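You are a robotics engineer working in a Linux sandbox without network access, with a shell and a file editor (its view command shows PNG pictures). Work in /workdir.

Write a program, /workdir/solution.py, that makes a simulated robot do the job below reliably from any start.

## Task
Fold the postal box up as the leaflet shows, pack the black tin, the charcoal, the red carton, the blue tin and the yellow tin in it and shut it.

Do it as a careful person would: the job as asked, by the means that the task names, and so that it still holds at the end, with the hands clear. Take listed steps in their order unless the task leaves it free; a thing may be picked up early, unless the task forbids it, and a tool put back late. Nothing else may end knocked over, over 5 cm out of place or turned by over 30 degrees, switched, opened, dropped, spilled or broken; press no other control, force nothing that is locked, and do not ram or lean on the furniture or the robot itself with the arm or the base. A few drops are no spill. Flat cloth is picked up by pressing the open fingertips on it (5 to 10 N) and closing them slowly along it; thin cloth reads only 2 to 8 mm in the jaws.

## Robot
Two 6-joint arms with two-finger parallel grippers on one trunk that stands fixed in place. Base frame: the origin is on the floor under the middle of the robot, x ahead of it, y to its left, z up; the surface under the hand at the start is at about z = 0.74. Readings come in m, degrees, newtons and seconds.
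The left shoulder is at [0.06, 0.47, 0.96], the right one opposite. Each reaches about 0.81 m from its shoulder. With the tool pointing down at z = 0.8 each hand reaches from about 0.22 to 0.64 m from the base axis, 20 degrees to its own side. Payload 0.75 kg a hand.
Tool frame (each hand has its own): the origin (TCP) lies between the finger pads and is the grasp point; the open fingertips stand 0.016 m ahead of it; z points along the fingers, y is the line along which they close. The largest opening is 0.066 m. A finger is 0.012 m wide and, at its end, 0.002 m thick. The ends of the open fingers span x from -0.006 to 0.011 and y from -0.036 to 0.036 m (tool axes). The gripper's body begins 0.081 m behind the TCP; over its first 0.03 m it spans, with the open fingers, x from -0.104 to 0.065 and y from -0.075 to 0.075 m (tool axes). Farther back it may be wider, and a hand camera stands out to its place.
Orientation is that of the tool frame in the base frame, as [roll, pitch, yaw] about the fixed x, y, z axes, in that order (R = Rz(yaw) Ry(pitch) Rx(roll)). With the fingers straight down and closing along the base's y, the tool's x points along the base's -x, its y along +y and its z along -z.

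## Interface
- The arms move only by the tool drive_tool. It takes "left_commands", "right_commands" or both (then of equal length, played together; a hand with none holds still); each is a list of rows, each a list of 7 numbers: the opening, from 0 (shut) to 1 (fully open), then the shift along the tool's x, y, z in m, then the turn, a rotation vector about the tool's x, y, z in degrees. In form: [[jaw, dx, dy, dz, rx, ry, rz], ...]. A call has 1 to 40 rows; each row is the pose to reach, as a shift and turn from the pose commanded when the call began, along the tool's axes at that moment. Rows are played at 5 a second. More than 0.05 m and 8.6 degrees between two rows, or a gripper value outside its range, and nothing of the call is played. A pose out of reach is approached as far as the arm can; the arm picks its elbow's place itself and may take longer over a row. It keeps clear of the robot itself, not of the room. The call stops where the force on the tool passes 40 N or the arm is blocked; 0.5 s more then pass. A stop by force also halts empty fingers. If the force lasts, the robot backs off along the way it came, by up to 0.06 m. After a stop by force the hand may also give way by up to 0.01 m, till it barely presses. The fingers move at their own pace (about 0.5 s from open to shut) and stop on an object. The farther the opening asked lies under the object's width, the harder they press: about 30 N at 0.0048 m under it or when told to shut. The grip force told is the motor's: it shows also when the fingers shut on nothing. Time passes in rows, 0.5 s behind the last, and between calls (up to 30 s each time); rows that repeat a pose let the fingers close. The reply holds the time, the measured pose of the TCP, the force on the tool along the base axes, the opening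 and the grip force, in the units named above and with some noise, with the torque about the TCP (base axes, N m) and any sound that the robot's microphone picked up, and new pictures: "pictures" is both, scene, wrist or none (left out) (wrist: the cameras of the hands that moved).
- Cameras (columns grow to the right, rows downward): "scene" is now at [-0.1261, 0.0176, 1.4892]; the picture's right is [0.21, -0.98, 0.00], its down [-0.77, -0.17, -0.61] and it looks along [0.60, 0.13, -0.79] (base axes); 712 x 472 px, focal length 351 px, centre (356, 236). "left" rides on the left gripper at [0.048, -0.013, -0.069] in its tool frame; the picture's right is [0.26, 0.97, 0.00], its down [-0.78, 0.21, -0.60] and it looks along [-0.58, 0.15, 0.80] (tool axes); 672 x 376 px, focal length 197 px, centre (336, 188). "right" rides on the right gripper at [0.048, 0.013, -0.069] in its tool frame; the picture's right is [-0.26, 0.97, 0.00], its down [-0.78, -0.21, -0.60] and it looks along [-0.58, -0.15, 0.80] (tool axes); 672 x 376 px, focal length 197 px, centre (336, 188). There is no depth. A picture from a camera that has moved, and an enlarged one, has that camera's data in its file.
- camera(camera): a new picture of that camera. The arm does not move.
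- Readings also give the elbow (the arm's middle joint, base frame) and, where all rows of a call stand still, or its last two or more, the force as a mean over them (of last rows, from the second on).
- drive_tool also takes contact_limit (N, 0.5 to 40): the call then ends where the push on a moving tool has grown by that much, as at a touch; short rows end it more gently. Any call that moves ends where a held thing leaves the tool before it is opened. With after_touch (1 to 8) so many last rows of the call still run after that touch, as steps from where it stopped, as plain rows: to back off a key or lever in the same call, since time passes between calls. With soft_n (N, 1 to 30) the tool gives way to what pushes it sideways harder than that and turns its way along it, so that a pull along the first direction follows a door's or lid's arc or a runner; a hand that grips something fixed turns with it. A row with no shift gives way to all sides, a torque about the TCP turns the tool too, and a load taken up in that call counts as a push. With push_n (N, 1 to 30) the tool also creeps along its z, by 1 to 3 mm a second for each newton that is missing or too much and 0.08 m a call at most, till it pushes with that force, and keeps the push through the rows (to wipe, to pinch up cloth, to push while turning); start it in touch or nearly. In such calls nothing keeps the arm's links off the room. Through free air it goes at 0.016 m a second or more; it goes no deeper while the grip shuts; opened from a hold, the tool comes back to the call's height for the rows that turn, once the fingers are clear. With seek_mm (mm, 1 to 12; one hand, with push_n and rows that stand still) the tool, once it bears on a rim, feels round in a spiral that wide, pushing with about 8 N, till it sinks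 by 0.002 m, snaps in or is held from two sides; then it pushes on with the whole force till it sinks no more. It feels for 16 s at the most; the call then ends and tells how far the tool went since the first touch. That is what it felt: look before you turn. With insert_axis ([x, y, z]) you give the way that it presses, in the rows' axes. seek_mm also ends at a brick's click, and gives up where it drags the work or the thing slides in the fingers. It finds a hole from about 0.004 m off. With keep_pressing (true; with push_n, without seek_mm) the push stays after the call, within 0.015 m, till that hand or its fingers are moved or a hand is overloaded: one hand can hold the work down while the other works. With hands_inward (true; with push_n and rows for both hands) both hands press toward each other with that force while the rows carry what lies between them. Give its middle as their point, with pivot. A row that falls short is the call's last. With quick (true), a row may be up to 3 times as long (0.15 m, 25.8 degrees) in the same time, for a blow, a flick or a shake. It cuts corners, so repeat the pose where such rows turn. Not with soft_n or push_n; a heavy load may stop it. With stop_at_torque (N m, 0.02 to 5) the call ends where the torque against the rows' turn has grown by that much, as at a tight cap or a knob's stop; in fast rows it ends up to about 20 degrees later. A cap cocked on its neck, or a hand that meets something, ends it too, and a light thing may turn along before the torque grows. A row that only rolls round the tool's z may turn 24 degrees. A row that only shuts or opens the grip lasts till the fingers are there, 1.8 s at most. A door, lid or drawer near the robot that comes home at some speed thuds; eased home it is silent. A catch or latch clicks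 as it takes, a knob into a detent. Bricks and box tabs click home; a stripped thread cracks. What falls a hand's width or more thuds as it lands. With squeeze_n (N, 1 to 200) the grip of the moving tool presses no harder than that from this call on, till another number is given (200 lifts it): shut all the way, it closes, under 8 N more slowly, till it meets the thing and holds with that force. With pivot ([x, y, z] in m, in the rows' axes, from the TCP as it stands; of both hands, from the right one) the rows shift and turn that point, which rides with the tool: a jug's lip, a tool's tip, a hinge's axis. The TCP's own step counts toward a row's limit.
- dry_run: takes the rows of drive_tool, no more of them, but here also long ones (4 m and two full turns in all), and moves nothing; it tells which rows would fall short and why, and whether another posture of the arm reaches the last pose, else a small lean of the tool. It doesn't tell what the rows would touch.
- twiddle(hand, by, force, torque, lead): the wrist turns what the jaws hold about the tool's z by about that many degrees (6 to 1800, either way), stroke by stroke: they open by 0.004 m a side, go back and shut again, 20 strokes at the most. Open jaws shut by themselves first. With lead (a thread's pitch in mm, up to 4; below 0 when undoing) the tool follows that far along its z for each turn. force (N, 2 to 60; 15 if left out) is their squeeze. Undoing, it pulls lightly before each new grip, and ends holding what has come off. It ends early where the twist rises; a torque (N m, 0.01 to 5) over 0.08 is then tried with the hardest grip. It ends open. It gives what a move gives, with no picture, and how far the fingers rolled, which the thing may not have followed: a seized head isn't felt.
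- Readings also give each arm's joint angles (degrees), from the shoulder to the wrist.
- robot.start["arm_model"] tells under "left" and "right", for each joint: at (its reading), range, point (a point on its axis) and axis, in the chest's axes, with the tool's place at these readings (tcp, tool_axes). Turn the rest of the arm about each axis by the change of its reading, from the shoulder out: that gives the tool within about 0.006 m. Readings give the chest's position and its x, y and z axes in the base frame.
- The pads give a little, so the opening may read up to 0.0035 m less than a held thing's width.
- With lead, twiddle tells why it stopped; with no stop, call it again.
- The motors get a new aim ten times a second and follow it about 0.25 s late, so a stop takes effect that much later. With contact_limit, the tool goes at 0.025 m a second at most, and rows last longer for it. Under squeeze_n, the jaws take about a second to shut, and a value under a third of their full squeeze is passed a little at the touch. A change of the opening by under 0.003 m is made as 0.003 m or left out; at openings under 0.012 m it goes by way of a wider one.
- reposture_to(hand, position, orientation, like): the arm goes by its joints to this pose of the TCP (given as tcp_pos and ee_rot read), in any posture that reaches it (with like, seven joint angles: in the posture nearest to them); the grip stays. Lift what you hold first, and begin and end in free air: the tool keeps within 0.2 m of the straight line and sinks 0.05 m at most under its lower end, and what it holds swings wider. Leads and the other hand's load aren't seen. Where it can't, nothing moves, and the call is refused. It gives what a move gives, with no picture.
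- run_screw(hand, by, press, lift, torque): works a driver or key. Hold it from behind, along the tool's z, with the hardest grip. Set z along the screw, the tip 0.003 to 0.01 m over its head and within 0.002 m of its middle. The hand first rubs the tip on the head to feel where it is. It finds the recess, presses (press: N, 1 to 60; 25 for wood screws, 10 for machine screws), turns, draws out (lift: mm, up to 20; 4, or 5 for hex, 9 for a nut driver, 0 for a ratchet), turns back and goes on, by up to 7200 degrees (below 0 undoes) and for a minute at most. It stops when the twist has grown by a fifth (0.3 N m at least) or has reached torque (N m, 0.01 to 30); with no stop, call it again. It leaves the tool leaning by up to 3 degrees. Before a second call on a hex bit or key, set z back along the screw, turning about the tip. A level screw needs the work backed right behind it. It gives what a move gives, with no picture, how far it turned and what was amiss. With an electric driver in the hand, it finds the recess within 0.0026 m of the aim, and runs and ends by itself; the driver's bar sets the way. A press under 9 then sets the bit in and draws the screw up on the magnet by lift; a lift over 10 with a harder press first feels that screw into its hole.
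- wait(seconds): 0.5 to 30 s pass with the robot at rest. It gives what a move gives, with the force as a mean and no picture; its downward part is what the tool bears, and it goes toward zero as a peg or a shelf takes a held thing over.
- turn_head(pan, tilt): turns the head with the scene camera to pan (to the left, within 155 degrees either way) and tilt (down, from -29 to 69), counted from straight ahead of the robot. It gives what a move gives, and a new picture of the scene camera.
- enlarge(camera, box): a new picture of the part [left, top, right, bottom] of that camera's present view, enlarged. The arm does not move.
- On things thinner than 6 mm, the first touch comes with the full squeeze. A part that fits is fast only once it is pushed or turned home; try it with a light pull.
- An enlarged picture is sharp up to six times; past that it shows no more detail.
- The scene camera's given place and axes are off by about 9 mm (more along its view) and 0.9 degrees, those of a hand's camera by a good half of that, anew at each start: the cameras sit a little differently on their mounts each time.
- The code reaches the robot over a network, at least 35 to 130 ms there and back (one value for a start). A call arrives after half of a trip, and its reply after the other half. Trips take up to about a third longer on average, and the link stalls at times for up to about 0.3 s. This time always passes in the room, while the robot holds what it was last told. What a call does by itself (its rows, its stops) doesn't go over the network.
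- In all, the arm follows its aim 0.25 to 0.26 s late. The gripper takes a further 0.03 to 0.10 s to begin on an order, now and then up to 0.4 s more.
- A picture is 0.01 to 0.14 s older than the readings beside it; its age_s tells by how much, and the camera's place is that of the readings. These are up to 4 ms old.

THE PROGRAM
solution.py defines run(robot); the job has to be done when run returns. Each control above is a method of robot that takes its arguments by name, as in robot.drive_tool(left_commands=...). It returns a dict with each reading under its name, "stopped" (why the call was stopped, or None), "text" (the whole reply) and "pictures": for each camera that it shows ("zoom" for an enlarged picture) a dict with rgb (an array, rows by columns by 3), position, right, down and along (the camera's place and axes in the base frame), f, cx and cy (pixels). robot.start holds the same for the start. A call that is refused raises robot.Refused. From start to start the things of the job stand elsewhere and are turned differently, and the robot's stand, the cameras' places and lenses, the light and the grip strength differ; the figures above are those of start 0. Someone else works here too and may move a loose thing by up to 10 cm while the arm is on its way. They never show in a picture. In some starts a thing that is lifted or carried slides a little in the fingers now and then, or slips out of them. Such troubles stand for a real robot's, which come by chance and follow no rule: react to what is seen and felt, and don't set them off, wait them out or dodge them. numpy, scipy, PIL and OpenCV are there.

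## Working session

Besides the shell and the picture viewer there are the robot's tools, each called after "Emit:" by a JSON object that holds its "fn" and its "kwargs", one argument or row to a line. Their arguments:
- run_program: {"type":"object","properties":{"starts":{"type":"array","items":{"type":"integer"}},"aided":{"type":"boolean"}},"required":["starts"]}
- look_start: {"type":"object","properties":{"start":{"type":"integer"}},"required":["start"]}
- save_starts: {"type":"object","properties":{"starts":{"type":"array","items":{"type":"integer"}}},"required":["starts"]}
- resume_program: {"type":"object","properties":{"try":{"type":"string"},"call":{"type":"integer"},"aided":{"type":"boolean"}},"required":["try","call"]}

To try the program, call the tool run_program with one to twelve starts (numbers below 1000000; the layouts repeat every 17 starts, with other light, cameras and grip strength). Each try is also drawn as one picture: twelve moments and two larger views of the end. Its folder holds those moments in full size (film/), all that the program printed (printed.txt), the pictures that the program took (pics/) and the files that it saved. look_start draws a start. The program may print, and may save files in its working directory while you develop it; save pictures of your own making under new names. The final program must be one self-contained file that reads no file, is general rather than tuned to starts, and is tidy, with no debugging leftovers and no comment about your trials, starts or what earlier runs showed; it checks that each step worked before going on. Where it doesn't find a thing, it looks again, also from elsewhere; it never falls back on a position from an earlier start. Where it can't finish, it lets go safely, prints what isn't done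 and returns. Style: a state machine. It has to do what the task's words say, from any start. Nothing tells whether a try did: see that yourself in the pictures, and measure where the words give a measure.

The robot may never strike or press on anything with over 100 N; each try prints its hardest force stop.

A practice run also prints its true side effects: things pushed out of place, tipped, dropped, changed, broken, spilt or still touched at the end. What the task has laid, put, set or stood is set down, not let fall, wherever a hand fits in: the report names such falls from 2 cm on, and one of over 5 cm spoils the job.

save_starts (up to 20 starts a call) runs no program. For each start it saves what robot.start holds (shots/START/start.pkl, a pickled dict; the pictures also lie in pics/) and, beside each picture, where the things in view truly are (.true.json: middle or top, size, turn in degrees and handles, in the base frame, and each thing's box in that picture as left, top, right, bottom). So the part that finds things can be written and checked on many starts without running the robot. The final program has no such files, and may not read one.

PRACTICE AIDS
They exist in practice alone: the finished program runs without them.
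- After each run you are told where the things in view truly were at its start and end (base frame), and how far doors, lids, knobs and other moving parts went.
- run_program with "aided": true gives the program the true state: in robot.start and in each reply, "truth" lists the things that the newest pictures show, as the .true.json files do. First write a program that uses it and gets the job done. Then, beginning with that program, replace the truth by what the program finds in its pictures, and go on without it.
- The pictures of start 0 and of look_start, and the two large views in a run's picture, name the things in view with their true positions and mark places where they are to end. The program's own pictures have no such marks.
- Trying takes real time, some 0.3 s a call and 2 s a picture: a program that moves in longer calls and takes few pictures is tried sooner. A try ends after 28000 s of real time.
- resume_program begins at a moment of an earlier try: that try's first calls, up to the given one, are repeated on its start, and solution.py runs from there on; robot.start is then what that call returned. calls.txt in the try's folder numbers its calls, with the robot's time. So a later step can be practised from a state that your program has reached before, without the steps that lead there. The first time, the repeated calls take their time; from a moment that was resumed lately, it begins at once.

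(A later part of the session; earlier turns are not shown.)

```bash
cd /workdir; bash dev/lg.sh 096_start118 | cut -c1-220 | tail -50; cat dev/lg.sh; cat dev/mk.py; cat dev/full.py; cat dev/drop.py
```

```text
/workdir/runs/096_start118
[315] == fold fold the inner wall down
 over l err [-2. 2.3 -2.9] [0.3 0.3 0.1] F [-4.5, 5.6, 13.7] w 0.0618 1.9
 [323] TRUE [0.393, -0.113, 0.741] 180 tilt 0 top=81.9 inner=36.9 front=82.0 sideF=92.0 earNf=93.8 earFf=95.4 sideN=91.6
 [324] TEXT stopped in row 7 (left hand): the held thing left the tool; the commanded pose is now the measured one
 half l err [-1.2 0.9 -2.2] [0.3 0.2 0.1] F [-1.9, 2.8, 4.8] w 0.0285 0.5
 [326] TRUE [0.392, -0.11, 0.742] 178 tilt 0 inner=54.4 top=92.8 front=88.2 sideF=90.4
 down l err [-1.2 -4.5 4.7] [-1.1 -0.2 0.3] F [5.6, -15.9, -3.2] w 0.0194 24.6
 [328] TRUE [0.392, -0.109, 0.743] 178 tilt 1 inner=63.0 top=96.2 front=88.7 sideF=90.3 sideN=90.0
 rolled up l err [-1.2 -1. 0.7] [-0.5 0.1 0.3] F [6.4, -13.0, -4.5] w 0.0161 15.9
 [331] TRUE [0.392, -0.11, 0.742] 179 tilt 0 top=84.7 inner=79.8 front=88.6
 again l err [0.5 0.2 1.7] [ 0.1 -0.1 0. ] F [-6.5, 14.7, 4.9] w 0.0199 2.3
 [334] TRUE [0.392, -0.11, 0.742] 178 tilt 0 inner=72.0 top=89.1 front=88.6
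 rolled up l err [-0.8 -0.2 1. ] [-0.1 0.2 0.3] F [4.0, -9.6, -3.6] w 0.0101 24.7
 [337] TRUE [0.392, -0.113, 0.742] 179 tilt 0 top=70.0 inner=106.8 front=89.7
 rolled down l err [-1.1 1.5 -0.4] [-0.5 0.5 1.6] F [-7.5, 17.4, 12.3] w 0.0102 25.2
 [339] TRUE [0.392, -0.113, 0.741] 180 tilt 0 inner=110.4 top=69.7 front=90.5 earNf=90.0 earFf=90.0
 [342] TEXT stopped in row 4 (left hand): the held thing left the tool; the commanded pose is now the measured one
 again l err [-1.8 -1.2 0.1] [-0.3 0.1 0.1] F [7.0, -15.8, -4.3] w 0.0148 2.2
 [345] TRUE [0.392, -0.113, 0.742] 180 tilt 0 inner=95.5 front=88.9 top=74.0
 rolled up l err [0.1 0.1 0. ] [ 0.1 -0.1 0.1] F [-3.2, 7.3, 1.9] w 0.0114 24.4
 [348] TRUE [0.392, -0.113, 0.742] 179 tilt 0 inner=102.5 front=89.3 top=71.2
 again l err [-0.3 0.1 0.3] [ 0.1 -0.1 -0. ] F [4.8, -10.0, -3.6] w 0.0164 1.7
 [351] TRUE [0.392, -0.112, 0.742] 179 tilt 0 inner=94.2 front=88.7 top=72.7
 rolled up l err [-0.1 0.3 0.1] [0.2 0.2 0. ] F [-5.4, 10.7, 2.5] w 0.0112 18.6
 [354] TRUE [0.393, -0.113, 0.742] 179 tilt 0 inner=103.6 front=89.4 top=70.7
 [356] TEXT stopped in row 1 (left hand): the held thing left the tool; the commanded pose is now the measured one
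 again l err [-1.6 -0.2 -0.8] [0.2 0.4 0. ] F [5.4, -12.4, -5.1] w 0.0162 1.2
 [359] TRUE [0.391, -0.111, 0.742] 179 tilt 0 inner=93.5 front=88.7 top=73.9
 rolled up l err [-0.6 0.4 0.2] [-0.2 0.2 0.1] F [1.4, -2.4, 0.4] w 0.0095 24.3
 [362] TRUE [0.391, -0.113, 0.742] 180 tilt 0 inner=108.4 front=89.8 top=69.7
 [363] TEXT heard: click, click
 rolled down l err [-0.3 1.9 -1.2] [-0.8 0.6 1.2] F [-5.3, 15.4, 11.2] w 0.0102 25.1
 [364] TRUE [0.392, -0.113, 0.742] 180 tilt 0 inner=100.9 front=90.5 top=79.5 earNf=90.0 earFf=90.0
[373] survey 0.76 t=664.0 true [0.397, -0.107] 179, est [ 0.393 -0.108] 179.9, front=/91, top=/90, inner=/90
[373] == fold press the tabs home
 before l err [-1.7 4.4 -7.6] [ 1. 0.5 -0.3] F [-4.8, 6.6, 3.8] w 0.0224 0.0
 [375] TRUE [0.397, -0.107, 0.742] 179 tilt 0 top=79.1 inner=99.9 front=89.5 earNb=90.5
 seated l err [-1.8 1.8 -3. ] [ 0.7 -0.7 -0.4] F [4.5, -0.5, 19.8] w 0.0625 0.0
 [377] TRUE [0.397, -0.107, 0.741] 179 tilt 0 top=88.5 inner=90.7 front=90.0 earNb=90.5
 after l err [-0.5 1. -2.4] [ 0.3 0.2 -0.1] F [0.3, -1.8, -6.7] w 0.0657 0.0
 [379] TRUE [0.397, -0.107, 0.742] 179 tilt 0 top=89.5 inner=89.7 front=89.4 earNb=90.5
[381] survey 0.75 t=675.6 true [0.397, -0.107] 179, est [ 0.393 -0.108] 179.9
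halted fold the back wall up
calls 381 t=676 last: fold the back wall up; again: {}
#!/bin/bash
d=$(ls -d /workdir/runs/${1:-}* | tail -1); echo $d
sed -E 's/ (earNb|earFb|earNf|earFf|sideN|sideF)=8[0-9.]+//g; s/ +/ /g' $d/log.txt | cut -c1-${2:-170}
#!/usr/bin/env python3
"""mk.py final | mk.py main.py [try checkpoint-substring [index]]: build solution.py"""
import sys,glob,base64,zlib,py_compile,re
src=''.join(open(f).read() for f in sorted(glob.glob('/workdir/src/*.py')))
if sys.argv[1]=='final':
    out=''.join(l for l in src.splitlines(True) if not l.lstrip().startswith('show(') and '# dev' not in l)
else:
    blob=''
    if len(sys.argv)>2:
        f=sorted(glob.glob(f'/workdir/runs/{sys.argv[2]}*/ck_*{sys.argv[3]}*.pkl'))[int(sys.argv[4]) if len(sys.argv)>4 else -1]
        blob=base64.b64encode(zlib.compress(open(f,'rb').read())).decode(); print('resume',f.split('/')[-2],'call',int(f.split('ck_')[1][:4]),f.split('/')[-1])
    out=src+'\n'+open('/workdir/dev/dbg.py').read()+f'RESUME={blob!r}\n'+open('/workdir/'+sys.argv[1]).read()
open('/workdir/solution.py','w').write(out)
py_compile.compile('/workdir/solution.py',doraise=True)
VERBOSE.update(["pack","tabs"])
def run(robot): drive(robot,most=8)
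import os
DICE=np.random.default_rng(int.from_bytes(os.urandom(4),'little')); DROPPED=set(); CHANCE=0.6
_carry=carry_good
def carry_good(arm,take,put):
    name=take.good.name
    if name in DROPPED or DICE.random()>CHANCE:
        DROPPED.add(name); return _carry(arm,take,put)
    DROPPED.add(name)
    above,over=(grip_ways(g)[0]._replace(opening=0) for g in (take,put))
    path=arm.path([above,over],0.02); n=len(arm.path([above],0.02)); k=int(DICE.integers(n,len(path)+1)); w=arm.opening+0.012
    path=path+path[-1:]*3
    log(f'   DROP {name} at {k-n}/{len(path)-3-n}'); CUR[0]='pack the '+name
    with holding(arm):
        arm.rig.follow({arm:path[:k]+[p._replace(opening=w) for p in path[k:k+3]]})
        arm.grip(0,4)
_choose=Job.choose_good
def choose_good(self):
    T=getattr(self.rig,'T',{})
    odd=[f"{n} tilt {T[n]['tilt']} z {T[n]['centre'][2]}" for n in GOODS if n in T and (T[n]['tilt']>4 or T[n]['centre'][2]>0.762)]
    if odd: log('   ODD',odd)
    return _choose(self)
Job.choose_good=choose_good
def run(robot): drive(robot,most=16)
```

```bash
cd /workdir; cat src/e_sight.py; cat src/d_see.py
```

```text
def best_of(readings, enough=math.inf):
    """The best of some pairs of a fit and a thing. They are only taken till one fits well enough."""
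    best = -math.inf, None
    for reading in readings:
        best = max(best, reading, key=itemgetter(0))
        if best[0] > enough:
            break
    return best


class Sight:
    """The head's camera, set right by the flat blank, and the tracking of the box with it."""

    def __init__(self, rig):
        self.rig, self.pose, self.grey, self.whole = rig, (None, None), GREY, None

    def turn_to(self, pan, tilt):
        picture = self.rig.call('turn_head', pan=pan, tilt=tilt)['pictures']['scene']
        self.pose, self.grey = (None, None), table_colour(picture)
        self.whole = View(picture, self.grey)

    def wide(self):
        return View(self.rig.call('camera', camera='scene')['pictures']['scene'], self.grey, *self.pose)

    def close_up(self, points, margin):
        """An enlarged view that holds these points."""
        whole = self.whole if self.pose[0] is None else self.whole.seen_from(*self.pose)
        uv = whole.project(points)
        size = np.array(whole.rgb.shape[1::-1])
        half = size * min(0.5, ((np.ptp(uv, axis=0) / 2 + margin) / size).max())
        middle = np.clip((uv.min(axis=0) + uv.max(axis=0)) / 2, half, size - half)
        reply = self.rig.call('enlarge', camera='scene', box=[int(v) for v in (*(middle - half), *(middle + half))])
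        return View(reply['pictures']['zoom'], self.grey, *self.pose)

    def view_of(self, *boxes):
        return self.close_up(np.vstack([box.place(name, PANELS[name].outline) for box in boxes for name in PANELS]), 14)

    def read_box(self, likeness, box, loose):
        """Fit the box to a view; loose gives the range of each crease that may have turned."""
        view, lying = likeness.view, {'x': 0.02, 'y': 0.02, 'yaw': 5}
        box, _ = fit_box([view], box, lying, (20, 14, 9, 6, 4, 3))
        if loose:
            box = best_angles(likeness, box, loose)
        folded = [name for name in PANELS if name in loose or abs(box[name]) > 3]
        return fit_box([view], box, {**lying, **dict.fromkeys(folded, 2)}, (5, 4, 3, 2, 2))[0]

    def best_reading(self, guesses, loose, head_start):
        """The box as it best explains a close view, from several guesses; and the share of its outline that fits."""
        least = {name: low for name, (low, _) in loose.items()}
        likeness = Likeness(self.view_of(*guesses, guesses[0].but(least)), guesses[0], head_start)
        found = max((self.read_box(likeness, guess, loose) for guess in guesses), key=likeness)
        return likeness.view.agreement(found), found

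    def survey(self, guesses, loose, head_start=0):
        """Find the box again, starting from how it may be: there, then all over the table, then from above."""
        fit, found = self.best_reading(guesses, loose, head_start)
        for look, enough in (self.wide, 0.55), (partial(self.view_from_above, guesses[0].centre), 0.38):
            with suppress(Setback):
                if fit < enough:
                    view = look()
                    moved = [find(view, guess, guess['yaw'] + np.arange(-60, 61, 4))[1] for guess in guesses]
                    fit, found = best_of([(fit, found), self.best_reading(moved, loose, head_start)])
        self.fit = fit  # dev
        if fit < 0.35:
            raise Setback('lost sight of the box')
        self.rig.box = found
        return found

    def hand_view(self, arm):
        picture = self.rig.call('camera', camera=arm.hand)['pictures'][arm.hand]
        return View(picture, arm.grey, *arm.camera_pose(arm.joints, picture))

    def view_round(self, centre, span):
        return self.close_up(centre + span * np.array([X + Y, X - Y, -X + Y, -X - Y]), 0)

    def view_from_above(self, point):
        """What the left hand's camera sees of a place."""
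        arm = self.rig.left
        if not arm.errors.any():
            raise Setback('the left arm has not been measured yet')
        ways = [tip_way(point + 0.13 * Z - d * outward(arm.hand, point), tool_axes(-X, 0, pitch), OPEN)
                for d in (0, 0.05, 0.1) for pitch in (20, 35)]
        ways = [way for way in ways if self.rig.room(way.p + HAND_POINTS @ way.R.T).min() > 0.02]
        arm.jump(arm.first_that_fits(lambda way: [way], ways))
        arm.grip(OPEN)
        view = self.hand_view(arm)
        arm.park()
        return view

    def stand(self, view, good):
        """The good moved along the line of sight till it stands on what lies under it."""
        ray = good.centre - view.eye
        return good.at(view.eye + ray * (self.rig.level_under(good) - view.eye[2]) / ray[2])

    def read_good(self, view, good, span):
        """How well the good fits a view, and the good as it fits best; `span` is how far off it is likely to be."""
        view = view.looking_for(good.kind.colour)
        rest, readings = copy.copy(view), [fit_good(view, self.stand(view, good))]
        rest.mask = view.mask.copy()
        for _ in range(3):
            if max(fit for fit, _ in readings) > 0.7:
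                break
            score, patch = find(rest, good, [good['yaw']] if good.round else good['yaw'] + np.arange(-90, 90, 10), span)
            patch = self.stand(view, patch)
            readings += [(0.6 * score, patch), *(fit_good(view, posture) for posture in patch.postures())]
            cv2.fillConvexPoly(rest.mask, cv2.convexHull(view.project(patch.pieces()[0]).astype(np.int32)), 0)
        print('     fits', good.name, np.round([r[0] for r in readings], 2)) if len(readings) > 1 else None  # dev
        return best_of(readings)

    def find_good(self, good, view):
        """Look for a good in this view, then farther round where it was, then from above."""
        def readings():
            yield self.read_good(view, good, 0.3)
            for span in (0.2, 0.35):
                yield self.read_good(self.view_round(good.centre, span), good, 0.4)
            for point in good.centre, self.rig.box.centre:
                with suppress(Setback):
                    yield self.read_good(self.view_from_above(point), good, 0.4)

        fit, found = best_of(readings(), 0.45)
        if fit < 0.25:
            raise Setback(f'the {good.name} is not to be seen')
        self.rig.goods[good.name] = found

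    def find_goods(self):
        goods = list(self.rig.goods.values())
        view = self.close_up(np.array([good.centre + 0.08 * d for good in goods for d in (X + Y, -X - Y)]), 0)
        for good in goods:
            self.find_good(good, view)

    def at_hand(self, good):
        """A good as the left hand's camera shows it at the fingers; None if it is not to be made out there."""
        colour = black_or_glaring if good.name == 'black tin' else good.kind.colour
        view = self.hand_view(self.rig.left).looking_for(colour)
        fit, found = best_of(fit_good(view, posture.at(good(0, y))) for posture in good.postures()
                             for y in (0, 0.01, -0.01, 0.02, -0.02, 0.03, -0.03))
        print('     at hand', round(fit, 2), (good.local(found.centre) * 1000).round(1), round(found['yaw'] - good['yaw']))  # dev
        return found if fit > 0.4 else None

    def map_table(self):
        """Find the goods, the ones of a rare colour first, and all else that stands round the flat blank."""
        rig, wide = self.rig, self.wide()
        middle = rig.goods.get('red carton') or best_of(
            find(wide.looking_for(GOODS[name].colour), Good({'name': name, **WORKSPACE, 'yaw': 180}),
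                 range(90, 270, 10), 0.6) for name in ('charcoal', 'red carton'))[1]
        view = self.view_round(middle.centre, 0.22)
        for name in GOODS:
            self.find_good(Good({'name': name, 'x': middle['x'], 'y': middle['y'], 'z': BOARD, 'yaw': 180}), view)
        rig.table = Table(wide, rig.box, rig.goods.values())

    def set_by(self, view, seen, box):
        """Set the head's camera right by a blank whose true place is known."""
        view = fit_camera(self.whole, view, seen, box)
        self.pose = view.eye, view.R
        print('   set by', seen.centre, box.centre, view.eye - self.whole.eye, to_rotvec(view.R @ self.whole.R.T))  # dev
        if np.linalg.norm(self.survey([box], {}).centre - box.centre) > 0.002:
            raise Setback('the head\'s pictures do not agree')

    def find_blank(self):
        flat = Box({**WORKSPACE, 'yaw': 0})
        for pan, tilt in ((-8, 55), (-25, 50), (10, 50)):
            self.turn_to(pan, tilt)
            score, box = find(self.whole, flat, range(0, 360, 4))
            if score > 0.45:
                view = self.view_of(box)
                box, _ = fit_box([view], box, {'x': 0.02, 'y': 0.02, 'yaw': 5}, (20, 14, 10, 8))
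                self.set_by(view, box, box)
                return
        raise Setback('found no flat box')

    def calibration_ways(self, arm, box, count):
        """Varied poses from which the hand's camera looks at the blank."""
        picture = self.rig.call('camera', camera=arm.hand)['pictures'][arm.hand]
        gaze = arm.read()[1].T @ picture['along']
        dice, ways = np.random.default_rng(0), []
        span, aim = ((-0.15, 0.2), box(0, 0.03)) if arm.hand == 'right' else ((-0.36, 0.05), box(0, -0.08))
        for _ in range(20000):
            spot = box(*dice.uniform((-0.14, span[0], 0.06), (0.14, span[1], 0.13)))
            heading, side = (turn(Z, a) @ X for a in dice.uniform(0, 360, 2))
            way = tip_way(spot, turn(side, dice.uniform(0, 45)) @ tool_axes(heading), OPEN)
            ray = way.R @ gaze
            if (ray[2] < -0.6 and np.linalg.norm(spot - ray * (spot[2] + 0.06 - TABLE) / ray[2] - aim) < 0.14
                    and self.rig.room(way.p + HAND_POINTS @ way.R.T).min() > 0.03
                    and arm.strain([way], np.eye(3)) < -4):
                ways.append(way)
                if len(ways) == count:
                    break
        return sorted(ways, key=lambda way: arm.joints_for(way, None, np.eye(3))[5])

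    def calibrate(self, arm, count):
        """Learn from the flat blank how far an arm is from its readings. The right arm also sets the head's camera."""
        box, shots, first = self.rig.box, [], arm is self.rig.right
        for way in self.calibration_ways(arm, box, count):
            with suppress(Setback):
                arm.jump(way, flip=np.eye(3))
                self.rig.call('wait', seconds=0.5)
                picture = self.rig.call('camera', camera=arm.hand)['pictures'][arm.hand]
                shots.append((arm.joints, picture))
        arm.park()
        view = self.view_of(box)
        if len(shots) < 6 or np.linalg.norm(self.read_box(Likeness(view, box), box, {}).centre - box.centre) > 0.002:
            raise Setback('the box was moved while the arm was being measured')
        arm.grey = card_colour([picture for _, picture in shots], box) / CARD_ON_TABLE
        errors, fitted, agreements = fit_arm(arm, shots, box, first)
        print('agree', np.round(agreements, 2))  # dev
        if np.median(agreements) < 0.6:
            raise Setback(f'the {arm.hand} hand\'s pictures do not agree')
        arm.errors = errors
        if first:
            self.set_by(view, box, fitted)

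# ------------------------------------------------------------------- seeing

GREY, BRIGHT = 128, 165
CARD_ON_TABLE = np.array([1.48, 1.27, 0.98])


class View:
    """A picture with its camera. R holds the picture's right, its down and the way it looks.

    Colours are scaled so that the table, given as `grey`, comes out a neutral GREY.
    `mask` marks the stuff that is looked for, card at first; `clear` marks what is not the robot.
    """

    def __init__(self, picture, grey=GREY, eye=None, R=None):
        self.eye = np.array(picture['position'], float) if eye is None else eye
        self.R = camera_axes(picture) if R is None else R
        self.f, self.middle = picture['f'], np.array([picture['cx'], picture['cy']]) - 0.5
        self.rgb = (np.asarray(picture['rgb']) * (GREY / np.asarray(grey))).astype(np.float32)
        self.smooth = cv2.GaussianBlur(self.rgb, (0, 0), 0.7)
        r, g, b = cv2.split(self.smooth + 6)
        warm = (r > 1.2 * b) & (r > 1.03 * g) & (r < 1.45 * g) & (g > 1.08 * b)
        dark = (r < 0.3 * BRIGHT).astype(np.uint8)
        robot = cv2.dilate(cv2.morphologyEx(dark, cv2.MORPH_OPEN, np.ones((7, 7), np.uint8)), np.ones((5, 5), np.uint8))
        self.mask = (warm & (robot == 0)).astype(np.float32)
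        self.clear = self.free = 1 - robot.astype(np.float32)

    def looking_for(self, colour):
        view = copy.copy(self)
        mask = cv2.morphologyEx(colour(*cv2.split(self.smooth + 6)).astype(np.uint8), cv2.MORPH_CLOSE, np.ones((3, 3)))
        for contour in cv2.findContours(mask, cv2.RETR_EXTERNAL, cv2.CHAIN_APPROX_SIMPLE)[0]:
            if cv2.minEnclosingCircle(contour)[1] < 0.06 * self.f:
                cv2.fillConvexPoly(mask, cv2.convexHull(contour), 1)
        view.mask = mask.astype(np.float32)
        view.clear, view.free = 1 - view.mask, np.ones_like(view.mask)
        return view

    def seen_from(self, eye, R):
        view = copy.copy(self)
        view.eye, view.R = eye, R
        return view

    def project(self, points):
        d = (points - self.eye) @ self.R
        return self.middle + self.f * d[..., :2] / np.maximum(d[..., 2:], 0.01)

    def sample(self, image, pixels):
        u, v = np.moveaxis(pixels.astype(np.float32), -1, 0)
        return cv2.remap(image, u, v, cv2.INTER_LINEAR)

    def edge_profiles(self, box, edges, reach):
        """For each outline point: its pixel, the normal there, and how much the colour steps along that normal."""
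        points = np.vstack([box.place(name, p) for name, (p, n) in edges.items()])
        normals = np.vstack([n @ box.frame(name)[0].T for name, (p, n) in edges.items()])
        tangents = np.vstack([np.cross(n, Z) @ box.frame(name)[0].T for name, (p, n) in edges.items()])
        uv = self.project(points)
        along = self.project(points + 0.0012 * tangents) - uv
        across = along[:, ::-1] * (1, -1) / (np.linalg.norm(along, axis=1, keepdims=True) + 1e-9)
        across *= np.sign(((self.project(points + 0.001 * normals) - uv) * across).sum(axis=1, keepdims=True) + 1e-9)
        line = uv[:, None] + across[:, None] * np.arange(-reach - 3, reach + 4)[:, None]
        colour = sum(self.sample(self.smooth, line + k * along[:, None]) for k in (-1, 0, 1)) / 3
        change = colour[:, 4:-2] - colour[:, 2:-4]
        step = np.hypot(0.6 * change[..., 1], 1.2 * (change[..., 0] - 1.2 * change[..., 2])) / BRIGHT
        inside = self.sample(self.mask, line)[:, :-6] * self.sample(self.clear, line)[:, 6:]
        in_picture = ((line > 1) & (line < np.array(self.rgb.shape[1::-1]) - 2)).all(axis=2)
        return uv, across, step * inside * in_picture[:, :-6] * in_picture[:, 6:]

    def match(self, box, edges, reach):
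        """The nearest strong edge to each outline point: its pixel, its normal and how far to trust it."""
        uv, across, step = self.edge_profiles(box, edges, reach + 1)
        offsets = np.arange(-reach - 1, reach + 2)
        peak = (step >= np.roll(step, 1, axis=1)) & (step >= np.roll(step, -1, axis=1))
        k = (np.sqrt(step) * peak * np.exp(-(offsets / (1.3 * reach)) ** 2))[:, 1:-1].argmax(axis=1) + 1
        a, b, c = (step[np.arange(len(k)), k + i] for i in (-1, 0, 1))
        found = offsets[k] + np.clip((c - a) / (2 * (2 * b - a - c) + 1e-6), -0.5, 0.5)
        return uv + across * found[:, None], across, np.clip((b - 0.04) / 0.08, 0, 1)

    def agreement(self, box):
        """The share of the outline that lies on an edge, of the part that the robot doesn't hide."""
        edges = box.edges(self.eye)
        if not edges:
            return 0.0
        uv, _, step = self.edge_profiles(box, edges, 1)
        return np.clip((step.max(axis=1) - 0.04) / 0.08, 0, 1).sum() / (self.sample(self.free, uv[None]).sum() + 5)

    def outline(self, box, edges):
        return self.project(np.vstack([box.place(name, p) for name, (p, _) in edges.items()]))


def align(scene_for, expected, spread, reaches, start=None):
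    """Fit parameters so that outlines fall on the pictures' edges.

    scene_for(x) gives the box and the views; spread is how far each parameter may stray from the expected one.
    Returns the parameters and the share of the outline that lies on an edge.
    """
    x0, x, spread = (np.array(v, float) for v in (expected, expected if start is None else start, spread))
    share = 0.0
    for reach in reaches:
        box, views = scene_for(x)
        edges = [box.edges(view.eye) for view in views]
        target, across, trust = (np.concatenate(m) for m in
                                 zip(*(view.match(box, e, reach) for view, e in zip(views, edges))))

        def misses(x):
            box, views = scene_for(x)
            return ((np.vstack([view.outline(box, e) for view, e in zip(views, edges)]) - target) * across).sum(axis=1)

        r = misses(x)
        J = np.column_stack([(misses(x + 0.01 * spread * d) - r) / 0.01 for d in np.eye(len(x))])
        d = np.zeros(len(x))
        for scale in np.maximum(reach * np.array([0.6, 0.4, 0.25, 0.2, 0.15]), 0.6):
            w = trust / (1 + ((r + J @ d) / scale) ** 2) ** 2 / (3 * scale) ** 2
            d = np.linalg.solve(J.T @ (w[:, None] * J) + np.eye(len(x)), -J.T @ (w * r) - (x - x0) / spread)
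        x = x + d * spread
        share = (trust * (np.abs(r + J @ d) < 1.2)).mean()
    return x, share


GRID = 0.004
GRID_X, GRID_Y = np.arange(0.10, 0.85, GRID), np.arange(-0.80, 0.50, GRID)


def plan_of(view, image, z=TABLE):
    """An image of the view as seen from straight above; rows run along x, columns along y."""
    x, y = np.meshgrid(GRID_X, GRID_Y, indexing='ij')
    return view.sample(image, view.project(np.stack([x, y, np.full_like(x, z)], axis=-1)))


def table_colour(picture):
    """The colour of the table in a wide picture: the least warm of what covers much of it."""
    view = View(picture)
    colours = plan_of(view, view.smooth)[np.ix_((GRID_X > 0.3) & (GRID_X < 0.52), (GRID_Y > -0.5) & (GRID_Y < 0.3))]
    colours = colours[(colours.min(axis=2) > 55) & (colours.max(axis=2) < 245)]
    ranked = colours[np.argsort(colours[:, 0] / colours[:, 2])]
    return np.median(ranked[len(ranked) // 20:len(ranked) // 4], axis=0) if len(ranked) > 100 else GREY


def card_colour(pictures, box):
    """The colour of the flat blank in close pictures of it."""
    spots = np.array([[box(x, y) for x in np.linspace(-0.07, 0.07, 10) for y in np.linspace(-0.14, 0.26, 30)]])
    colours = np.vstack([view.sample(view.smooth, view.project(spots))[0] for view in map(View, pictures)])
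    return np.median(colours[colours.min(axis=1) > 55], axis=0)


def shadow(thing, eye, corner, shape):
    """Mask of the table's cells that a thing hides from the eye, in a grid that begins at this corner."""
    mask = np.zeros(shape, np.uint8)
    for points in thing.pieces():
        rays = points - eye
        cells = ((eye + rays * (TABLE - eye[2]) / rays[:, 2:])[:, :2] - corner) / GRID
        cv2.fillConvexPoly(mask, cv2.convexHull(np.round(cells[:, ::-1] * 16).astype(np.int32)), 1, shift=4)
    return mask


def find(view, thing, yaws, span=9.0):
    """How well the best patch of a thing's colour and shape fits, and the thing there. Far patches count less."""
    half, margin = (90, 13) if isinstance(thing, Box) else (22, 7)
    plan, best = cv2.copyMakeBorder(plan_of(view, view.mask), *[half] * 4, cv2.BORDER_CONSTANT), (-1, thing)
    where = 1 / (1 + (np.hypot(GRID_X[:, None] - thing['x'], GRID_Y - thing['y']) / span) ** 2)
    for yaw in yaws:
        shape = shadow(thing.but({'yaw': yaw}), view.eye, thing.centre[:2] - half * GRID, (2 * half + 1,) * 2)
        ring = cv2.dilate(shape, np.ones((margin, margin), np.uint8)) - shape
        pattern = (shape / max(1, shape.sum()) - 0.8 * ring / max(1, ring.sum())).astype(np.float32)
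        _, score, _, (j, i) = cv2.minMaxLoc(cv2.matchTemplate(plan, pattern, cv2.TM_CCORR) * where)
        if score > best[0]:
            best = score, thing.but({'x': GRID_X[i], 'y': GRID_Y[j], 'yaw': yaw})
    return best


def sharp_edges(image, low, high):
    """Where brightness or colour steps, in light and shade alike."""
    shade = np.clip(110 * np.log(image / BRIGHT) + 200, 0, 255).astype(np.uint8)
    return cv2.Canny(shade, low, high, L2gradient=True) > 0


class Table:
    """The table's near edge and a map of how high the things on it may stand, made while the blank is flat."""

    LOW, HIGH, LEAFLET_SLOPE, PLATE_HIDES = 0.012, 0.055, 5, 0.244

    def __init__(self, view, blank, goods):
        plan = plan_of(view, view.smooth) + 4
        r, g, b = cv2.split(np.log(plan / GREY))
        borders = sharp_edges(plan, 35, 60)
        plain = (-0.35 < r - b) & (r - b < 0.21) & (np.abs(r - g) < 0.13) & (g > -1) & ~borders
        plain = cv2.morphologyEx(plain.astype(np.uint8), cv2.MORPH_OPEN, np.ones((3, 3), np.uint8))
        plain |= cv2.dilate(shadow(blank, view.eye, (GRID_X[0], GRID_Y[0]), plain.shape), np.ones((5, 5), np.uint8))
        plain[GRID_X < self.PLATE_HIDES] = 0
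        _, parts, sizes, _ = cv2.connectedComponentsWithStats(plain, connectivity=4)
        wide = (sizes[:, cv2.CC_STAT_AREA] > 800) & (GRID_X[sizes[:, cv2.CC_STAT_TOP]] < 0.45)
        free = (wide[parts] & (parts > 0)).astype(np.uint8)
        ahead = free[:, (GRID_Y > -0.45) & (GRID_Y < 0.2) & free.any(axis=0)]
        self.edge = np.median(GRID_X[ahead.argmax(axis=0)]) - GRID
        free = cv2.morphologyEx(free, cv2.MORPH_CLOSE, np.ones((3, 3), np.uint8), iterations=2)
        free[GRID_X < self.edge + 0.015] = 1
        self.apart, depth = (GRID * cv2.distanceTransform(m, cv2.DIST_L2, 5) for m in (free, 1 - free))
        self.height = np.full(free.shape, self.HIGH)
        for good in goods:
            self.height[np.hypot(GRID_X[:, None] - good['x'], GRID_Y - good['y']) < 0.125] = self.LOW
        behind = GRID_X > max(good['x'] for good in goods) + 0.055
        self.height[behind] = np.clip(self.LEAFLET_SLOPE * depth[behind], self.HIGH, 0.31)

    @staticmethod
    def cells(points):
        return tuple(np.clip(np.round((points[..., k] - axis[0]) / GRID).astype(int), 0, len(axis) - 1)
                     for k, axis in enumerate((GRID_X, GRID_Y)))

    def gap(self, points, picking=False):
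        """How far each point is from what stands on the table; for picking, the goods' board is left out."""
        apart, height = self.apart[self.cells(points)], self.height[self.cells(points)]
        above = np.where(picking & (height == self.LOW), 1.0, points[:, 2] - TABLE - height)
        return np.where(apart > 0, np.maximum(apart - GRID / 2, above), above)


class Likeness:
    """Scores how well a box, drawn at half size, explains a view's outline and its sharp edges.

    Some folds look alike from the head, so those of the expected box have a head start.
    """

    def __init__(self, view, expected, head_start=0):
        self.view, self.expected, self.head_start = view, expected, head_start
        self.card = cv2.resize(view.mask, None, fx=0.5, fy=0.5, interpolation=cv2.INTER_AREA)
        small = cv2.resize(view.smooth, None, fx=0.5, fy=0.5, interpolation=cv2.INTER_AREA)
        self.edges = sharp_edges(small + 15, 55, 90) & (cv2.dilate(self.card, np.ones((3, 3))) > 0.5)
        rows, columns = np.indices(self.card.shape, np.float32)
        self.rays = np.dstack([(2 * np.dstack([columns, rows]) + 0.5 - view.middle) / view.f, np.ones_like(rows)])

    def draw(self, box):
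        """Which panel each pixel shows, counted from 1."""
        view, size = self.view, np.array(self.card.shape[::-1])
        labels, nearest = np.zeros(self.card.shape, np.uint8), np.full(self.card.shape, 9.0)
        for label, (name, panel) in enumerate(PANELS.items(), 1):
            R, p = box.frame(name)
            corners = box.place(name, np.vstack([panel.outline + Z * CARD / 2, panel.outline - Z * CARD / 2]))
            uv, depths = (view.project(corners) - 0.5) / 2, (corners - view.eye) @ view.R[:, 2]
            low, high = (np.clip(v, 0, size).astype(int) for v in (uv.min(axis=0), uv.max(axis=0) + 2))
            if (high > low).all():
                part = np.s_[low[1]:high[1], low[0]:high[0]]
                mask = np.zeros_like(labels[part])
                cv2.fillConvexPoly(mask, cv2.convexHull(np.round((uv - low) * 16).astype(np.int32)), 1, shift=4)
                depth = (p - view.eye) @ R[:, 2] / (self.rays[part] @ (view.R.T @ R[:, 2]) + 1e-9)
                depth = np.clip(depth, depths.min(), depths.max())
                shown = (mask > 0) & (depth < nearest[part])
                labels[part][shown], nearest[part][shown] = label, depth[shown]
        return labels

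    def __call__(self, box):
        labels = self.draw(box)
        borders = cv2.morphologyEx(labels, cv2.MORPH_GRADIENT, np.ones((2, 2), np.uint8)) > 0
        near = cv2.morphologyEx(labels, cv2.MORPH_GRADIENT, np.ones((4, 4), np.uint8)) > 0
        surprise = min(self.head_start, 2 * sum(abs(box[name] - self.expected[name]) for name in PANELS))
        unlike = np.abs((labels > 0) - self.card).sum()
        return (self.edges & near).sum() - 0.25 * borders.sum() - 0.15 * unlike - surprise


def best_angles(likeness, box, ranges):
    """The box with the creases named in ranges at the angles that look most like the view."""
    scores = {}
    low, high = np.array(list(ranges.values()), float).T
    expected = np.clip([box[name] for name in ranges], low, high)

    def score(angles):
        key = tuple(np.round(angles, 1))
        if key not in scores:
            scores[key] = likeness(box.but(dict(zip(ranges, key))))
        return scores[key]

    def climb(angles):
        moves = [np.array(m) for m in itertools.product((0, -1, 1), repeat=len(angles)) if np.abs(m).sum() <= 2]
        for size in (8, 4, 4, 2, 2, 1):
            angles = max((np.clip(angles + size * m, low, high) for m in moves), key=score)
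        return angles

    count = min(30, round(150 ** (1 / len(ranges))))
    grid = sorted(itertools.product(*np.linspace(low, high, count).T), key=lambda a: -score(np.array(a)))
    return box.but(dict(zip(ranges, max((climb(np.array(a)) for a in [expected, *grid[:3]]), key=score))))


def fit_box(views, box, spreads, reaches):
    """The box with the values named in spreads fitted to the views, and the share of its outline that fits."""
    def scene_for(x):
        return box.but(dict(zip(spreads, x))), views
    x, share = align(scene_for, [box[name] for name in spreads], list(spreads.values()), reaches)
    return scene_for(x)[0], share


def fit_good(view, good):
    """The share of a good's outline that fits a view, less for an unlikely posture, and the good as fitted."""
    for reaches in (14, 9, 5), (5, 3, 2, 2):
        good, _ = fit_box([view], good, {'x': 0.01, 'y': 0.01, 'yaw': 12}, reaches)
    return view.agreement(good) - 0.1 * good.fallen, good


def sameness(before, after, good, reach=12):
    """How alike a held good looks in two pictures of the hand's camera, if it may shift by a few pixels."""
    def detail(view):
        shade = np.log(cv2.GaussianBlur(view.rgb, (0, 0), 1.5).sum(axis=2) + 60)
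        return shade - cv2.GaussianBlur(shade, (0, 0), 6)

    mask = np.zeros(before.mask.shape, np.uint8)
    cv2.fillConvexPoly(mask, cv2.convexHull(before.project(good.pieces()[0]).astype(np.int32)), 1)
    x, y, w, h = cv2.boundingRect(mask)
    pattern = (detail(before) * mask)[y:y + h, x:x + w]
    around = np.pad(detail(after), reach)[y:y + h + 2 * reach, x:x + w + 2 * reach]
    return cv2.matchTemplate(around, pattern, cv2.TM_CCORR_NORMED, mask=mask[y:y + h, x:x + w]).max()


def fit_camera(told, view, seen, box):
    """The view with its camera moved, as little from the told place as may be, so that what was seen is the box."""
    def scene_for(x):
        return box, [view.seen_from(told.eye + x[:3], from_rotvec(x[3:]) @ told.R)]

    start = [*box(*seen.local(view.eye)) - told.eye, *to_rotvec(box.R @ seen.R.T @ view.R @ told.R.T)]
    x, _ = align(scene_for, np.zeros(6), [0.012] * 3 + [1] * 3, (30, 22, 16, 12, 8, 5, 3, 2, 2, 2), start)
    return scene_for(x)[1][0]


def fit_arm(arm, shots, box, loose):
    """The arm's errors from pictures of the flat blank, as (joints, picture); loose lets the blank move too."""
    views = [View(picture, arm.grey) for _, picture in shots]
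    n = len(arm.errors)

    def scene_for(x):
        return (box.but(dict(zip(('x', 'y', 'yaw'), x[n:]))),
                [view.seen_from(*arm.camera_pose(q, picture, x[:n])) for view, (q, picture) in zip(views, shots)])

    start = [*np.zeros(n), box['x'], box['y'], box['yaw']]
    spread = [*arm.ERROR_SPREAD, *np.array([0.02, 0.02, 1.0]) * (1 if loose else 1e-3)]
    x, _ = align(scene_for, start, spread, (45, 35, 28, 20, 14, 10, 7, 5, 3, 2, 2))
    box, views = scene_for(x)
    return x[:n], box, [view.agreement(box) for view in views]
```

```bash
cd /workdir; bash dev/lg.sh 094_start118 200 | sed -n '/fold the inner wall down/,$p' | head -60; ls runs/094_start118/ck_* | tail -12; cat dev/dbg.py; cat dev/ed.py
```

```text
[306] == fold fold the inner wall down
[306] == move_box fold the inner wall down
[315] survey 0.65 t=582.4 true [0.394, -0.11] 180, est [ 0.39 -0.11] -179.7
[315] == fold fold the inner wall down
 over l err [-1.1 2.1 -1.5] [0.1 0.3 0.2] F [-2.5, 4.9, 14.0] w 0.062 2.6
 [323] TEXT stopped in row 7 (left hand): the held thing left the tool; the commanded pose is now the measured one
 [324] TEXT stopped (left hand): the held thing left the tool; the commanded pose is now the measured one
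 half l err [-1.4 -0.1 -0.8] [0.2 0.1 0. ] F [-2.9, 5.5, 1.0] w 0.0281 1.2
 down l err [-0.8 -6.4 13.9] [-2.2 -0.3 0.4] F [3.8, -10.0, -5.6] w 0.0183 24.6
 rolled up l err [-1.2 -0.6 3.9] [-0.8 0. 0.6] F [5.6, -13.1, -7.2] w 0.016 19.8
 rolled up l err [-0.7 -0.2 4.8] [-0.8 -0.2 0.9] F [6.3, -13.6, -6.1] w 0.0117 21.2
 SETBACK the tabs did not go into their slots ['state:2712', 'fold:2528', 'tuck_front:1792', 'squeeze_wall:1777']
setback: the tabs did not go into their slots
[334] == recover 
[355] survey 0.59 t=662.5 true [0.396, -0.109] -180, est [ 0.392 -0.11 ] -179.2, earNf=/88, earFf=/91, earFb=/91
[356] == fold fold the inner wall down
 over l err [ -6. 12.4 -22.4] [2.5 1.7 0.1] F [-5.1, 10.8, 3.5] w 0.063 0.2
 half l err [ -0.5 8.6 -11.2] [1.6 0.9 0.6] F [-6.1, 15.0, 1.9] w 0.0269 3.1
 down l err [1. 0.7 4.3] [-0.3 0. 0.7] F [4.1, -11.1, -2.6] w 0.0102 3.2
 SETBACK the tabs did not go into their slots ['state:2712', 'fold:2528', 'tuck_front:1792', 'squeeze_wall:1777']
setback: the tabs did not go into their slots
[366] == recover 
[379] survey 0.61 t=707.7 true [0.394, -0.11] -179, est [ 0.39 -0.111] -178.5, sideF=/87
[380] == fold fold the inner wall down
 over l err [ -4.2 15.3 -20.9] [3.1 1.7 0.5] F [-8.6, 15.7, 7.2] w 0.0629 3.3
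 half l err [ 1.4 8.8 -6.4] [1.4 0.6 0.6] F [-7.1, 17.0, 5.4] w 0.029 2.4
 down l err [ 1.5 -1.2 5.1] [-0.5 -0.2 0.1] F [7.2, -15.4, -0.7] w 0.0115 5.8
 rolled down l err [-1.7 1.7 -3.2] [ 0.1 0.7 -0. ] F [-5.2, 12.4, 8.6] w 0.0087 24.9
 SETBACK the tabs did not go into their slots ['state:2712', 'fold:2528', 'tuck_front:1792', 'squeeze_wall:1777']
setback: the tabs did not go into their slots
[395] == recover 
[413] survey 0.63 t=770.0 true [0.395, -0.11] -179, est [ 0.39 -0.111] -178.0, front=/53
[414] == fold fold the inner wall down
 over l err [ -3.5 8.8 -14.3] [1.9 1.2 0. ] F [-4.1, 8.3, 7.8] w 0.0634 0.1
 half l err [-0.5 5.9 -6.8] [0.8 0.7 0.2] F [-4.9, 13.1, 3.7] w 0.0277 0.7
 down l err [-0. -2.2 4.2] [-0.6 -0.1 -0.1] F [6.4, -16.7, -2.2] w 0.0101 0.0
 SETBACK the tabs did not go into their slots ['state:2712', 'fold:2528', 'tuck_front:1792', 'squeeze_wall:1777']
setback: the tabs did not go into their slots
[424] == recover 
[437] survey 0.56 t=814.7 true [0.395, -0.11] -178, est [ 0.39 -0.11] -177.4
[438] == fold fold the inner wall down
 over l err [ -3.3 9.4 -14.9] [1.9 1.1 0.2] F [-4.1, 9.1, 7.6] w 0.0634 0.2
 half l err [-0.4 6.2 -6.9] [1.2 0.5 0.4] F [-4.1, 12.9, 3.7] w 0.0279 0.0
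 down l err [ 1.4 -1.6 5.9] [-0.5 -0.4 -0. ] F [5.2, -12.2, -2.4] w 0.0089 0.0
 SETBACK the tabs did not go into their slots ['state:2712', 'fold:2528', 'tuck_front:1792', 'squeeze_wall:1777']
setback: the tabs did not go into their slots
[448] == recover 
[461] survey 0.57 t=858.8 true [0.394, -0.11] -178, est [ 0.389 -0.111] -176.6
[462] == fold fold the inner wall down
[462] == give_up 
not done: folding the box up, packing the black tin, packing the charcoal, packing the red carton, packing the blue tin, packing the yellow tin, shutting the lid
calls 464 t=861 last: fold the inner wall down; again: {'fold the inner wall down': 6, 'recover': 5}
runs/094_start118/ck_0214_decide.pkl
runs/094_start118/ck_0233_decide.pkl
runs/094_start118/ck_0252_decide.pkl
runs/094_start118/ck_0271_decide.pkl
runs/094_start118/ck_0290_decide.pkl
runs/094_start118/ck_0306_decide.pkl
runs/094_start118/ck_0315_decide.pkl
runs/094_start118/ck_0356_decide.pkl
runs/094_start118/ck_0380_decide.pkl
runs/094_start118/ck_0414_decide.pkl
runs/094_start118/ck_0438_decide.pkl
runs/094_start118/ck_0462_decide.pkl
import pickle,base64,zlib,time,builtins
np.set_printoptions(precision=4, suppress=True, linewidth=200)
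ANG={}; VERBOSE=set(); CUR=['']
_log=[]
def log(*a):
    with open('log.txt','a') as f: builtins.print(*a,file=f)
def print(*a): log(*a)
def say(*a): log(*a); builtins.print(*a)
def short(n):
    return n if isinstance(n,str) else n[0]+('N' if n[1]>0 else 'F')+('' if len(n)<3 else 'b' if n[2]>0 else 'f')
TN={'front wall':'front','wall top':'top','inner wall':'inner','back wall':'back','lid':'lid','lid flap':'flap'}
for _s,_w in ((1,'right'),(-1,'left')):
    TN.update({f'{_w} side':('side',_s),f'{_w} front ear':('ear',_s,-1),f'{_w} back ear':('ear',_s,1),f'{_w} lid wing':('wing',_s)})
def _note(self,name,reply):
    self.calls=getattr(self,'calls',0)+1
    for l in reply['text'].split('\n'):
        if l and not l.startswith(('clock','left_','right_','chest','head pan','left joints allow','right joints allow','stops so far','taken')) and 'of its own' not in l: log(f'   [{self.calls}] TEXT',l[:200])
    if 'truth' in reply and reply.get('pictures'):
        T=reply['truth']; T=T['things'] if isinstance(T,dict) else T; self.T={t['name']:t for t in T}
Rig.note=_note
def told(rig,tag,est=None):
    out=[]; T=getattr(rig,'T',{})
    if 'postal box' in T:
        t=T['postal box']; out.append(f"true {t['centre'][:2]} {t['yaw']:.0f}"+(f" TILT {t['tilt']} z {t['centre'][2]}" if t['tilt'] else ''))
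    if est is not None: out.append(f"est {est.centre[:2].round(3)} {wrap(est['yaw']):.1f}")
    now={TN[n[11:]]:t['now'] for n,t in T.items() if n[11:] in TN and 'now' in t}
    for n in PANELS:
        changed=n in now and abs(now[n]-ANG.get(n,0))>0.9; e=est[n] if est is not None else None
        if changed: ANG[n]=now[n]
        if changed or (e is not None and abs(e-ANG.get(('e',n),0))>1.5): out.append(f"{short(n)}={now.get(n,'')}"+(f"/{e:.0f}" if e is not None else '')); ANG['e',n]=e if e is not None else ANG.get(('e',n),0)
    log(f"[{rig.calls}] {tag} t={rig.readings['clock']}",', '.join(out))
_survey=Sight.survey
def survey(self,*a):
    b=_survey(self,*a); told(self.rig,f'  survey {self.fit:.2f}',b); return b
Sight.survey=survey
_find_good=Sight.find_good
def find_good(self,good,view):
    _find_good(self,good,view); rig=self.rig; g=rig.goods[good.name]; t=getattr(rig,'T',{}).get(g.name)
    if np.linalg.norm(g.centre-good.centre)<0.001 and not rig.box.holds(g): return
    log(f"   {g.name} {'in box '+str((rig.box.local(g.centre)*1000).round()) if rig.box.holds(g) else g.centre.round(3)} yaw {wrap(g['yaw']-rig.box['yaw']*rig.box.holds(g)):.0f}",
        '' if t is None else f"err {((g.centre-t['centre'])*1000).round(1)} {(g['yaw']-t['yaw']+45)%90-45:.0f} tilt {t['tilt']}")
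    return g
Sight.find_good=find_good
def plain(v):
    if isinstance(v,(Box,Good)): return ('@'+type(v).__name__,v.values)
    if isinstance(v,Way): return ('@Way',tuple(v))
    if isinstance(v,Table): return ('@Table',v.__dict__)
    if isinstance(v,Step): return '@shut' if v is SHUT_STEP else None
    if isinstance(v,Counter): return ('@Counter',dict(v))
    if type(v) is dict: return {k:plain(x) for k,x in v.items()}
    if type(v) is list: return [plain(x) for x in v]
    return v
def rich(v):
    if type(v) is str and v=='@shut': return SHUT_STEP
    if type(v) is tuple and len(v)==2 and isinstance(v[0],str) and v[0][0]=='@':
        if v[0]=='@Table': t=Table.__new__(Table); t.__dict__.update(v[1]); t.height=np.where(t.height<0.05,Table.LOW,t.height); return t
        return Way(*v[1]) if v[0]=='@Way' else {'@Box':Box,'@Good':Good,'@Counter':Counter}[v[0]](v[1])
    if type(v) is dict: return {k:rich(x) for k,x in v.items()}
    if type(v) is list: return [rich(x) for x in v]
    return v
def _plain(o,skip): return {k:plain(v) for k,v in o.__dict__.items() if k not in skip}
def checkpoint(job,tag):
    rig=job.rig; w=job.sight.whole
    d=dict(job=_plain(job,('rig','sight')),rig=_plain(rig,('robot','left','right','readings','T','trail')),left=_plain(rig.left,('rig',)),right=_plain(rig.right,('rig',)),
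           readings={k:v for k,v in rig.readings.items() if k not in('pictures','truth','text')},pose=job.sight.pose,grey=job.sight.grey,whole=None if w is None else (w.eye,w.R,w.f,w.middle,w.rgb.shape),ANG=ANG)
    pickle.dump(d,open(f'ck_{rig.calls:04d}_{tag}.pkl','wb'))
def restore(job,d):
    rig=job.rig
    for o,k in ((job,'job'),(rig,'rig'),(rig.left,'left'),(rig.right,'right')): o.__dict__.update(rich(d[k]))
    rig.readings=d['readings']; job.sight.pose=d['pose']; job.sight.grey=d['grey']; ANG.update(d['ANG'])
    w=job.sight.whole=View.__new__(View); w.eye,w.R,w.f,w.middle,shape=d['whole']; w.rgb=np.zeros(shape,np.float32)
class _Start:
    def __init__(s,robot,d): s.r=robot; s.start=d['readings']
    def __getattr__(s,k): return getattr(s.r,k)
def begin(robot):
    if not RESUME: return Job(robot)
    d=pickle.loads(zlib.decompress(base64.b64decode(RESUME))); job=Job(_Start(robot,d)); restore(job,d); return job
def truth(rig,tag='',*names):
    rig.call('enlarge',camera='scene',box=[150,100,600,400]); T=getattr(rig,'T',{})
    got={TN[k[11:]]:t['now'] for k,t in T.items() if k[11:] in TN and 'now' in t}; t=T.get('postal box')
    if 'pack' in CUR[0] and CUR[0][9:] in T:
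        g=T[CUR[0][9:]]; log('      TRUE good-tip',((np.array(g['centre'])-rig.left.tip())*1000).round(),g['yaw'],'tilt',g['tilt']); return
    log(f'   [{rig.calls}] TRUE',tag,f"{t['centre']} {t['yaw']:.0f} tilt {t['tilt']}" if t else '',' '.join(f"{short(n)}={a}" for n,a in got.items() if abs(a)>1.5 or n in names))
    return got
def show(arm,tag='',T=True):
    h=arm.here; log('    ',tag,arm.hand[0],'err',np.round((h.p-arm.way.p)*1000,1),np.round(to_rotvec(h.R@arm.way.R.T),1),'F',arm.reading('contact_force'),'w',arm.opening,arm.reading('gripper_force'))
    if T and any(v in CUR[0] for v in VERBOSE): truth(arm.rig)
class Halt(Exception): pass
def watched(job,stop=None,most=99):
    """log each state, checkpoint before each decision; stop before the step whose name holds `stop`"""
    job.bad=[]
    def wrapped(name):
        fn=getattr(Job,name)
        def state(self):
            step=self.step.name if self.step and name in ('fold','move_box','pack','reach') else ''
            if step: CUR[0]=step if name!='move_box' else 'move'
            if stop and stop in step: raise Halt(step)
            if name=='decide': checkpoint(self,'decide')
            t0=time.process_time()
            if step or name in ('recover','give_up'): log(f'[{getattr(self.rig,"calls",0)}] == {name} {step}')
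            try: return fn(self)
            except Setback as e:
                import traceback
                BAD.append(f'{name} {step}: {str(e)[:70]}'); log('   SETBACK',e,[f'{f.name}:{f.lineno}' for f in traceback.extract_tb(e.__traceback__)[-4:]])
                if len(BAD)>most: raise Halt('too many setbacks')
                raise
            finally:
                if time.process_time()-t0>6: log(f'   cpu {time.process_time()-t0:.0f}s in {name}')
        return state
    for name in STATES: setattr(job,name,partial(wrapped(name),job))
    return job
BAD=[]; STATES='find_box measure_arms look look_round decide fold move_box find_goods choose_good reach pack recover give_up'.split()
def drive(robot,stop=None,most=99,first=None):
    import traceback
    job=watched(begin(robot),stop,most); d=job.__dict__
    global _plain
    old=_plain
    _plain=lambda o,skip: old(o,(*skip,*STATES,'bad','plan'))
    try: job.run(first or ('decide' if RESUME else 'find_box'))
    except Halt as e: say('halted',e)
    except Exception as e: say('FAILED',repr(e)[:300],[f'{f.name}:{f.lineno}' for f in traceback.extract_tb(e.__traceback__)[-6:]])
    say(f"calls {job.rig.calls} t={job.rig.readings['clock']:.0f} last: {job.step and job.step.name}; again:",{k:v for k,v in job.tries.items() if v>1+(k=='pack the black tin') and k[:5]!='bring'})
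    for b in BAD[:8]: builtins.print('  ',b)
    return job
def guarded(fn):
    def run(robot):
        import traceback
        try: fn(robot)
        except Exception as e:
            say('FAILED',repr(e)[:300],[f'{f.name}:{f.lineno}' for f in traceback.extract_tb(e.__traceback__)[-5:]])
    return run
def on_level(self, pixels, z):
    """Where the rays through these pixels meet a level plane."""
    d = (np.asarray(pixels, float) - self.middle) / self.f
    d = np.concatenate([d, np.ones_like(d[..., :1])], axis=-1) @ self.R.T
    return self.eye + d * (z - self.eye[2]) / d[..., 2:]
View.on_level=on_level
def sub(p,*pairs):
    p='/workdir/'+p; s=open(p).read()
    for a,b in pairs:
        assert s.count(a)==1,(p,a,s.count(a)); s=s.replace(a,b)
    open(p,'w').write(s)
def cut(p,a,b,new):
    p='/workdir/'+p; s=open(p).read(); i=s.index(a); j=len(s) if b is None else s.index(b,i); open(p,'w').write(s[:i]+new+s[j:])
```

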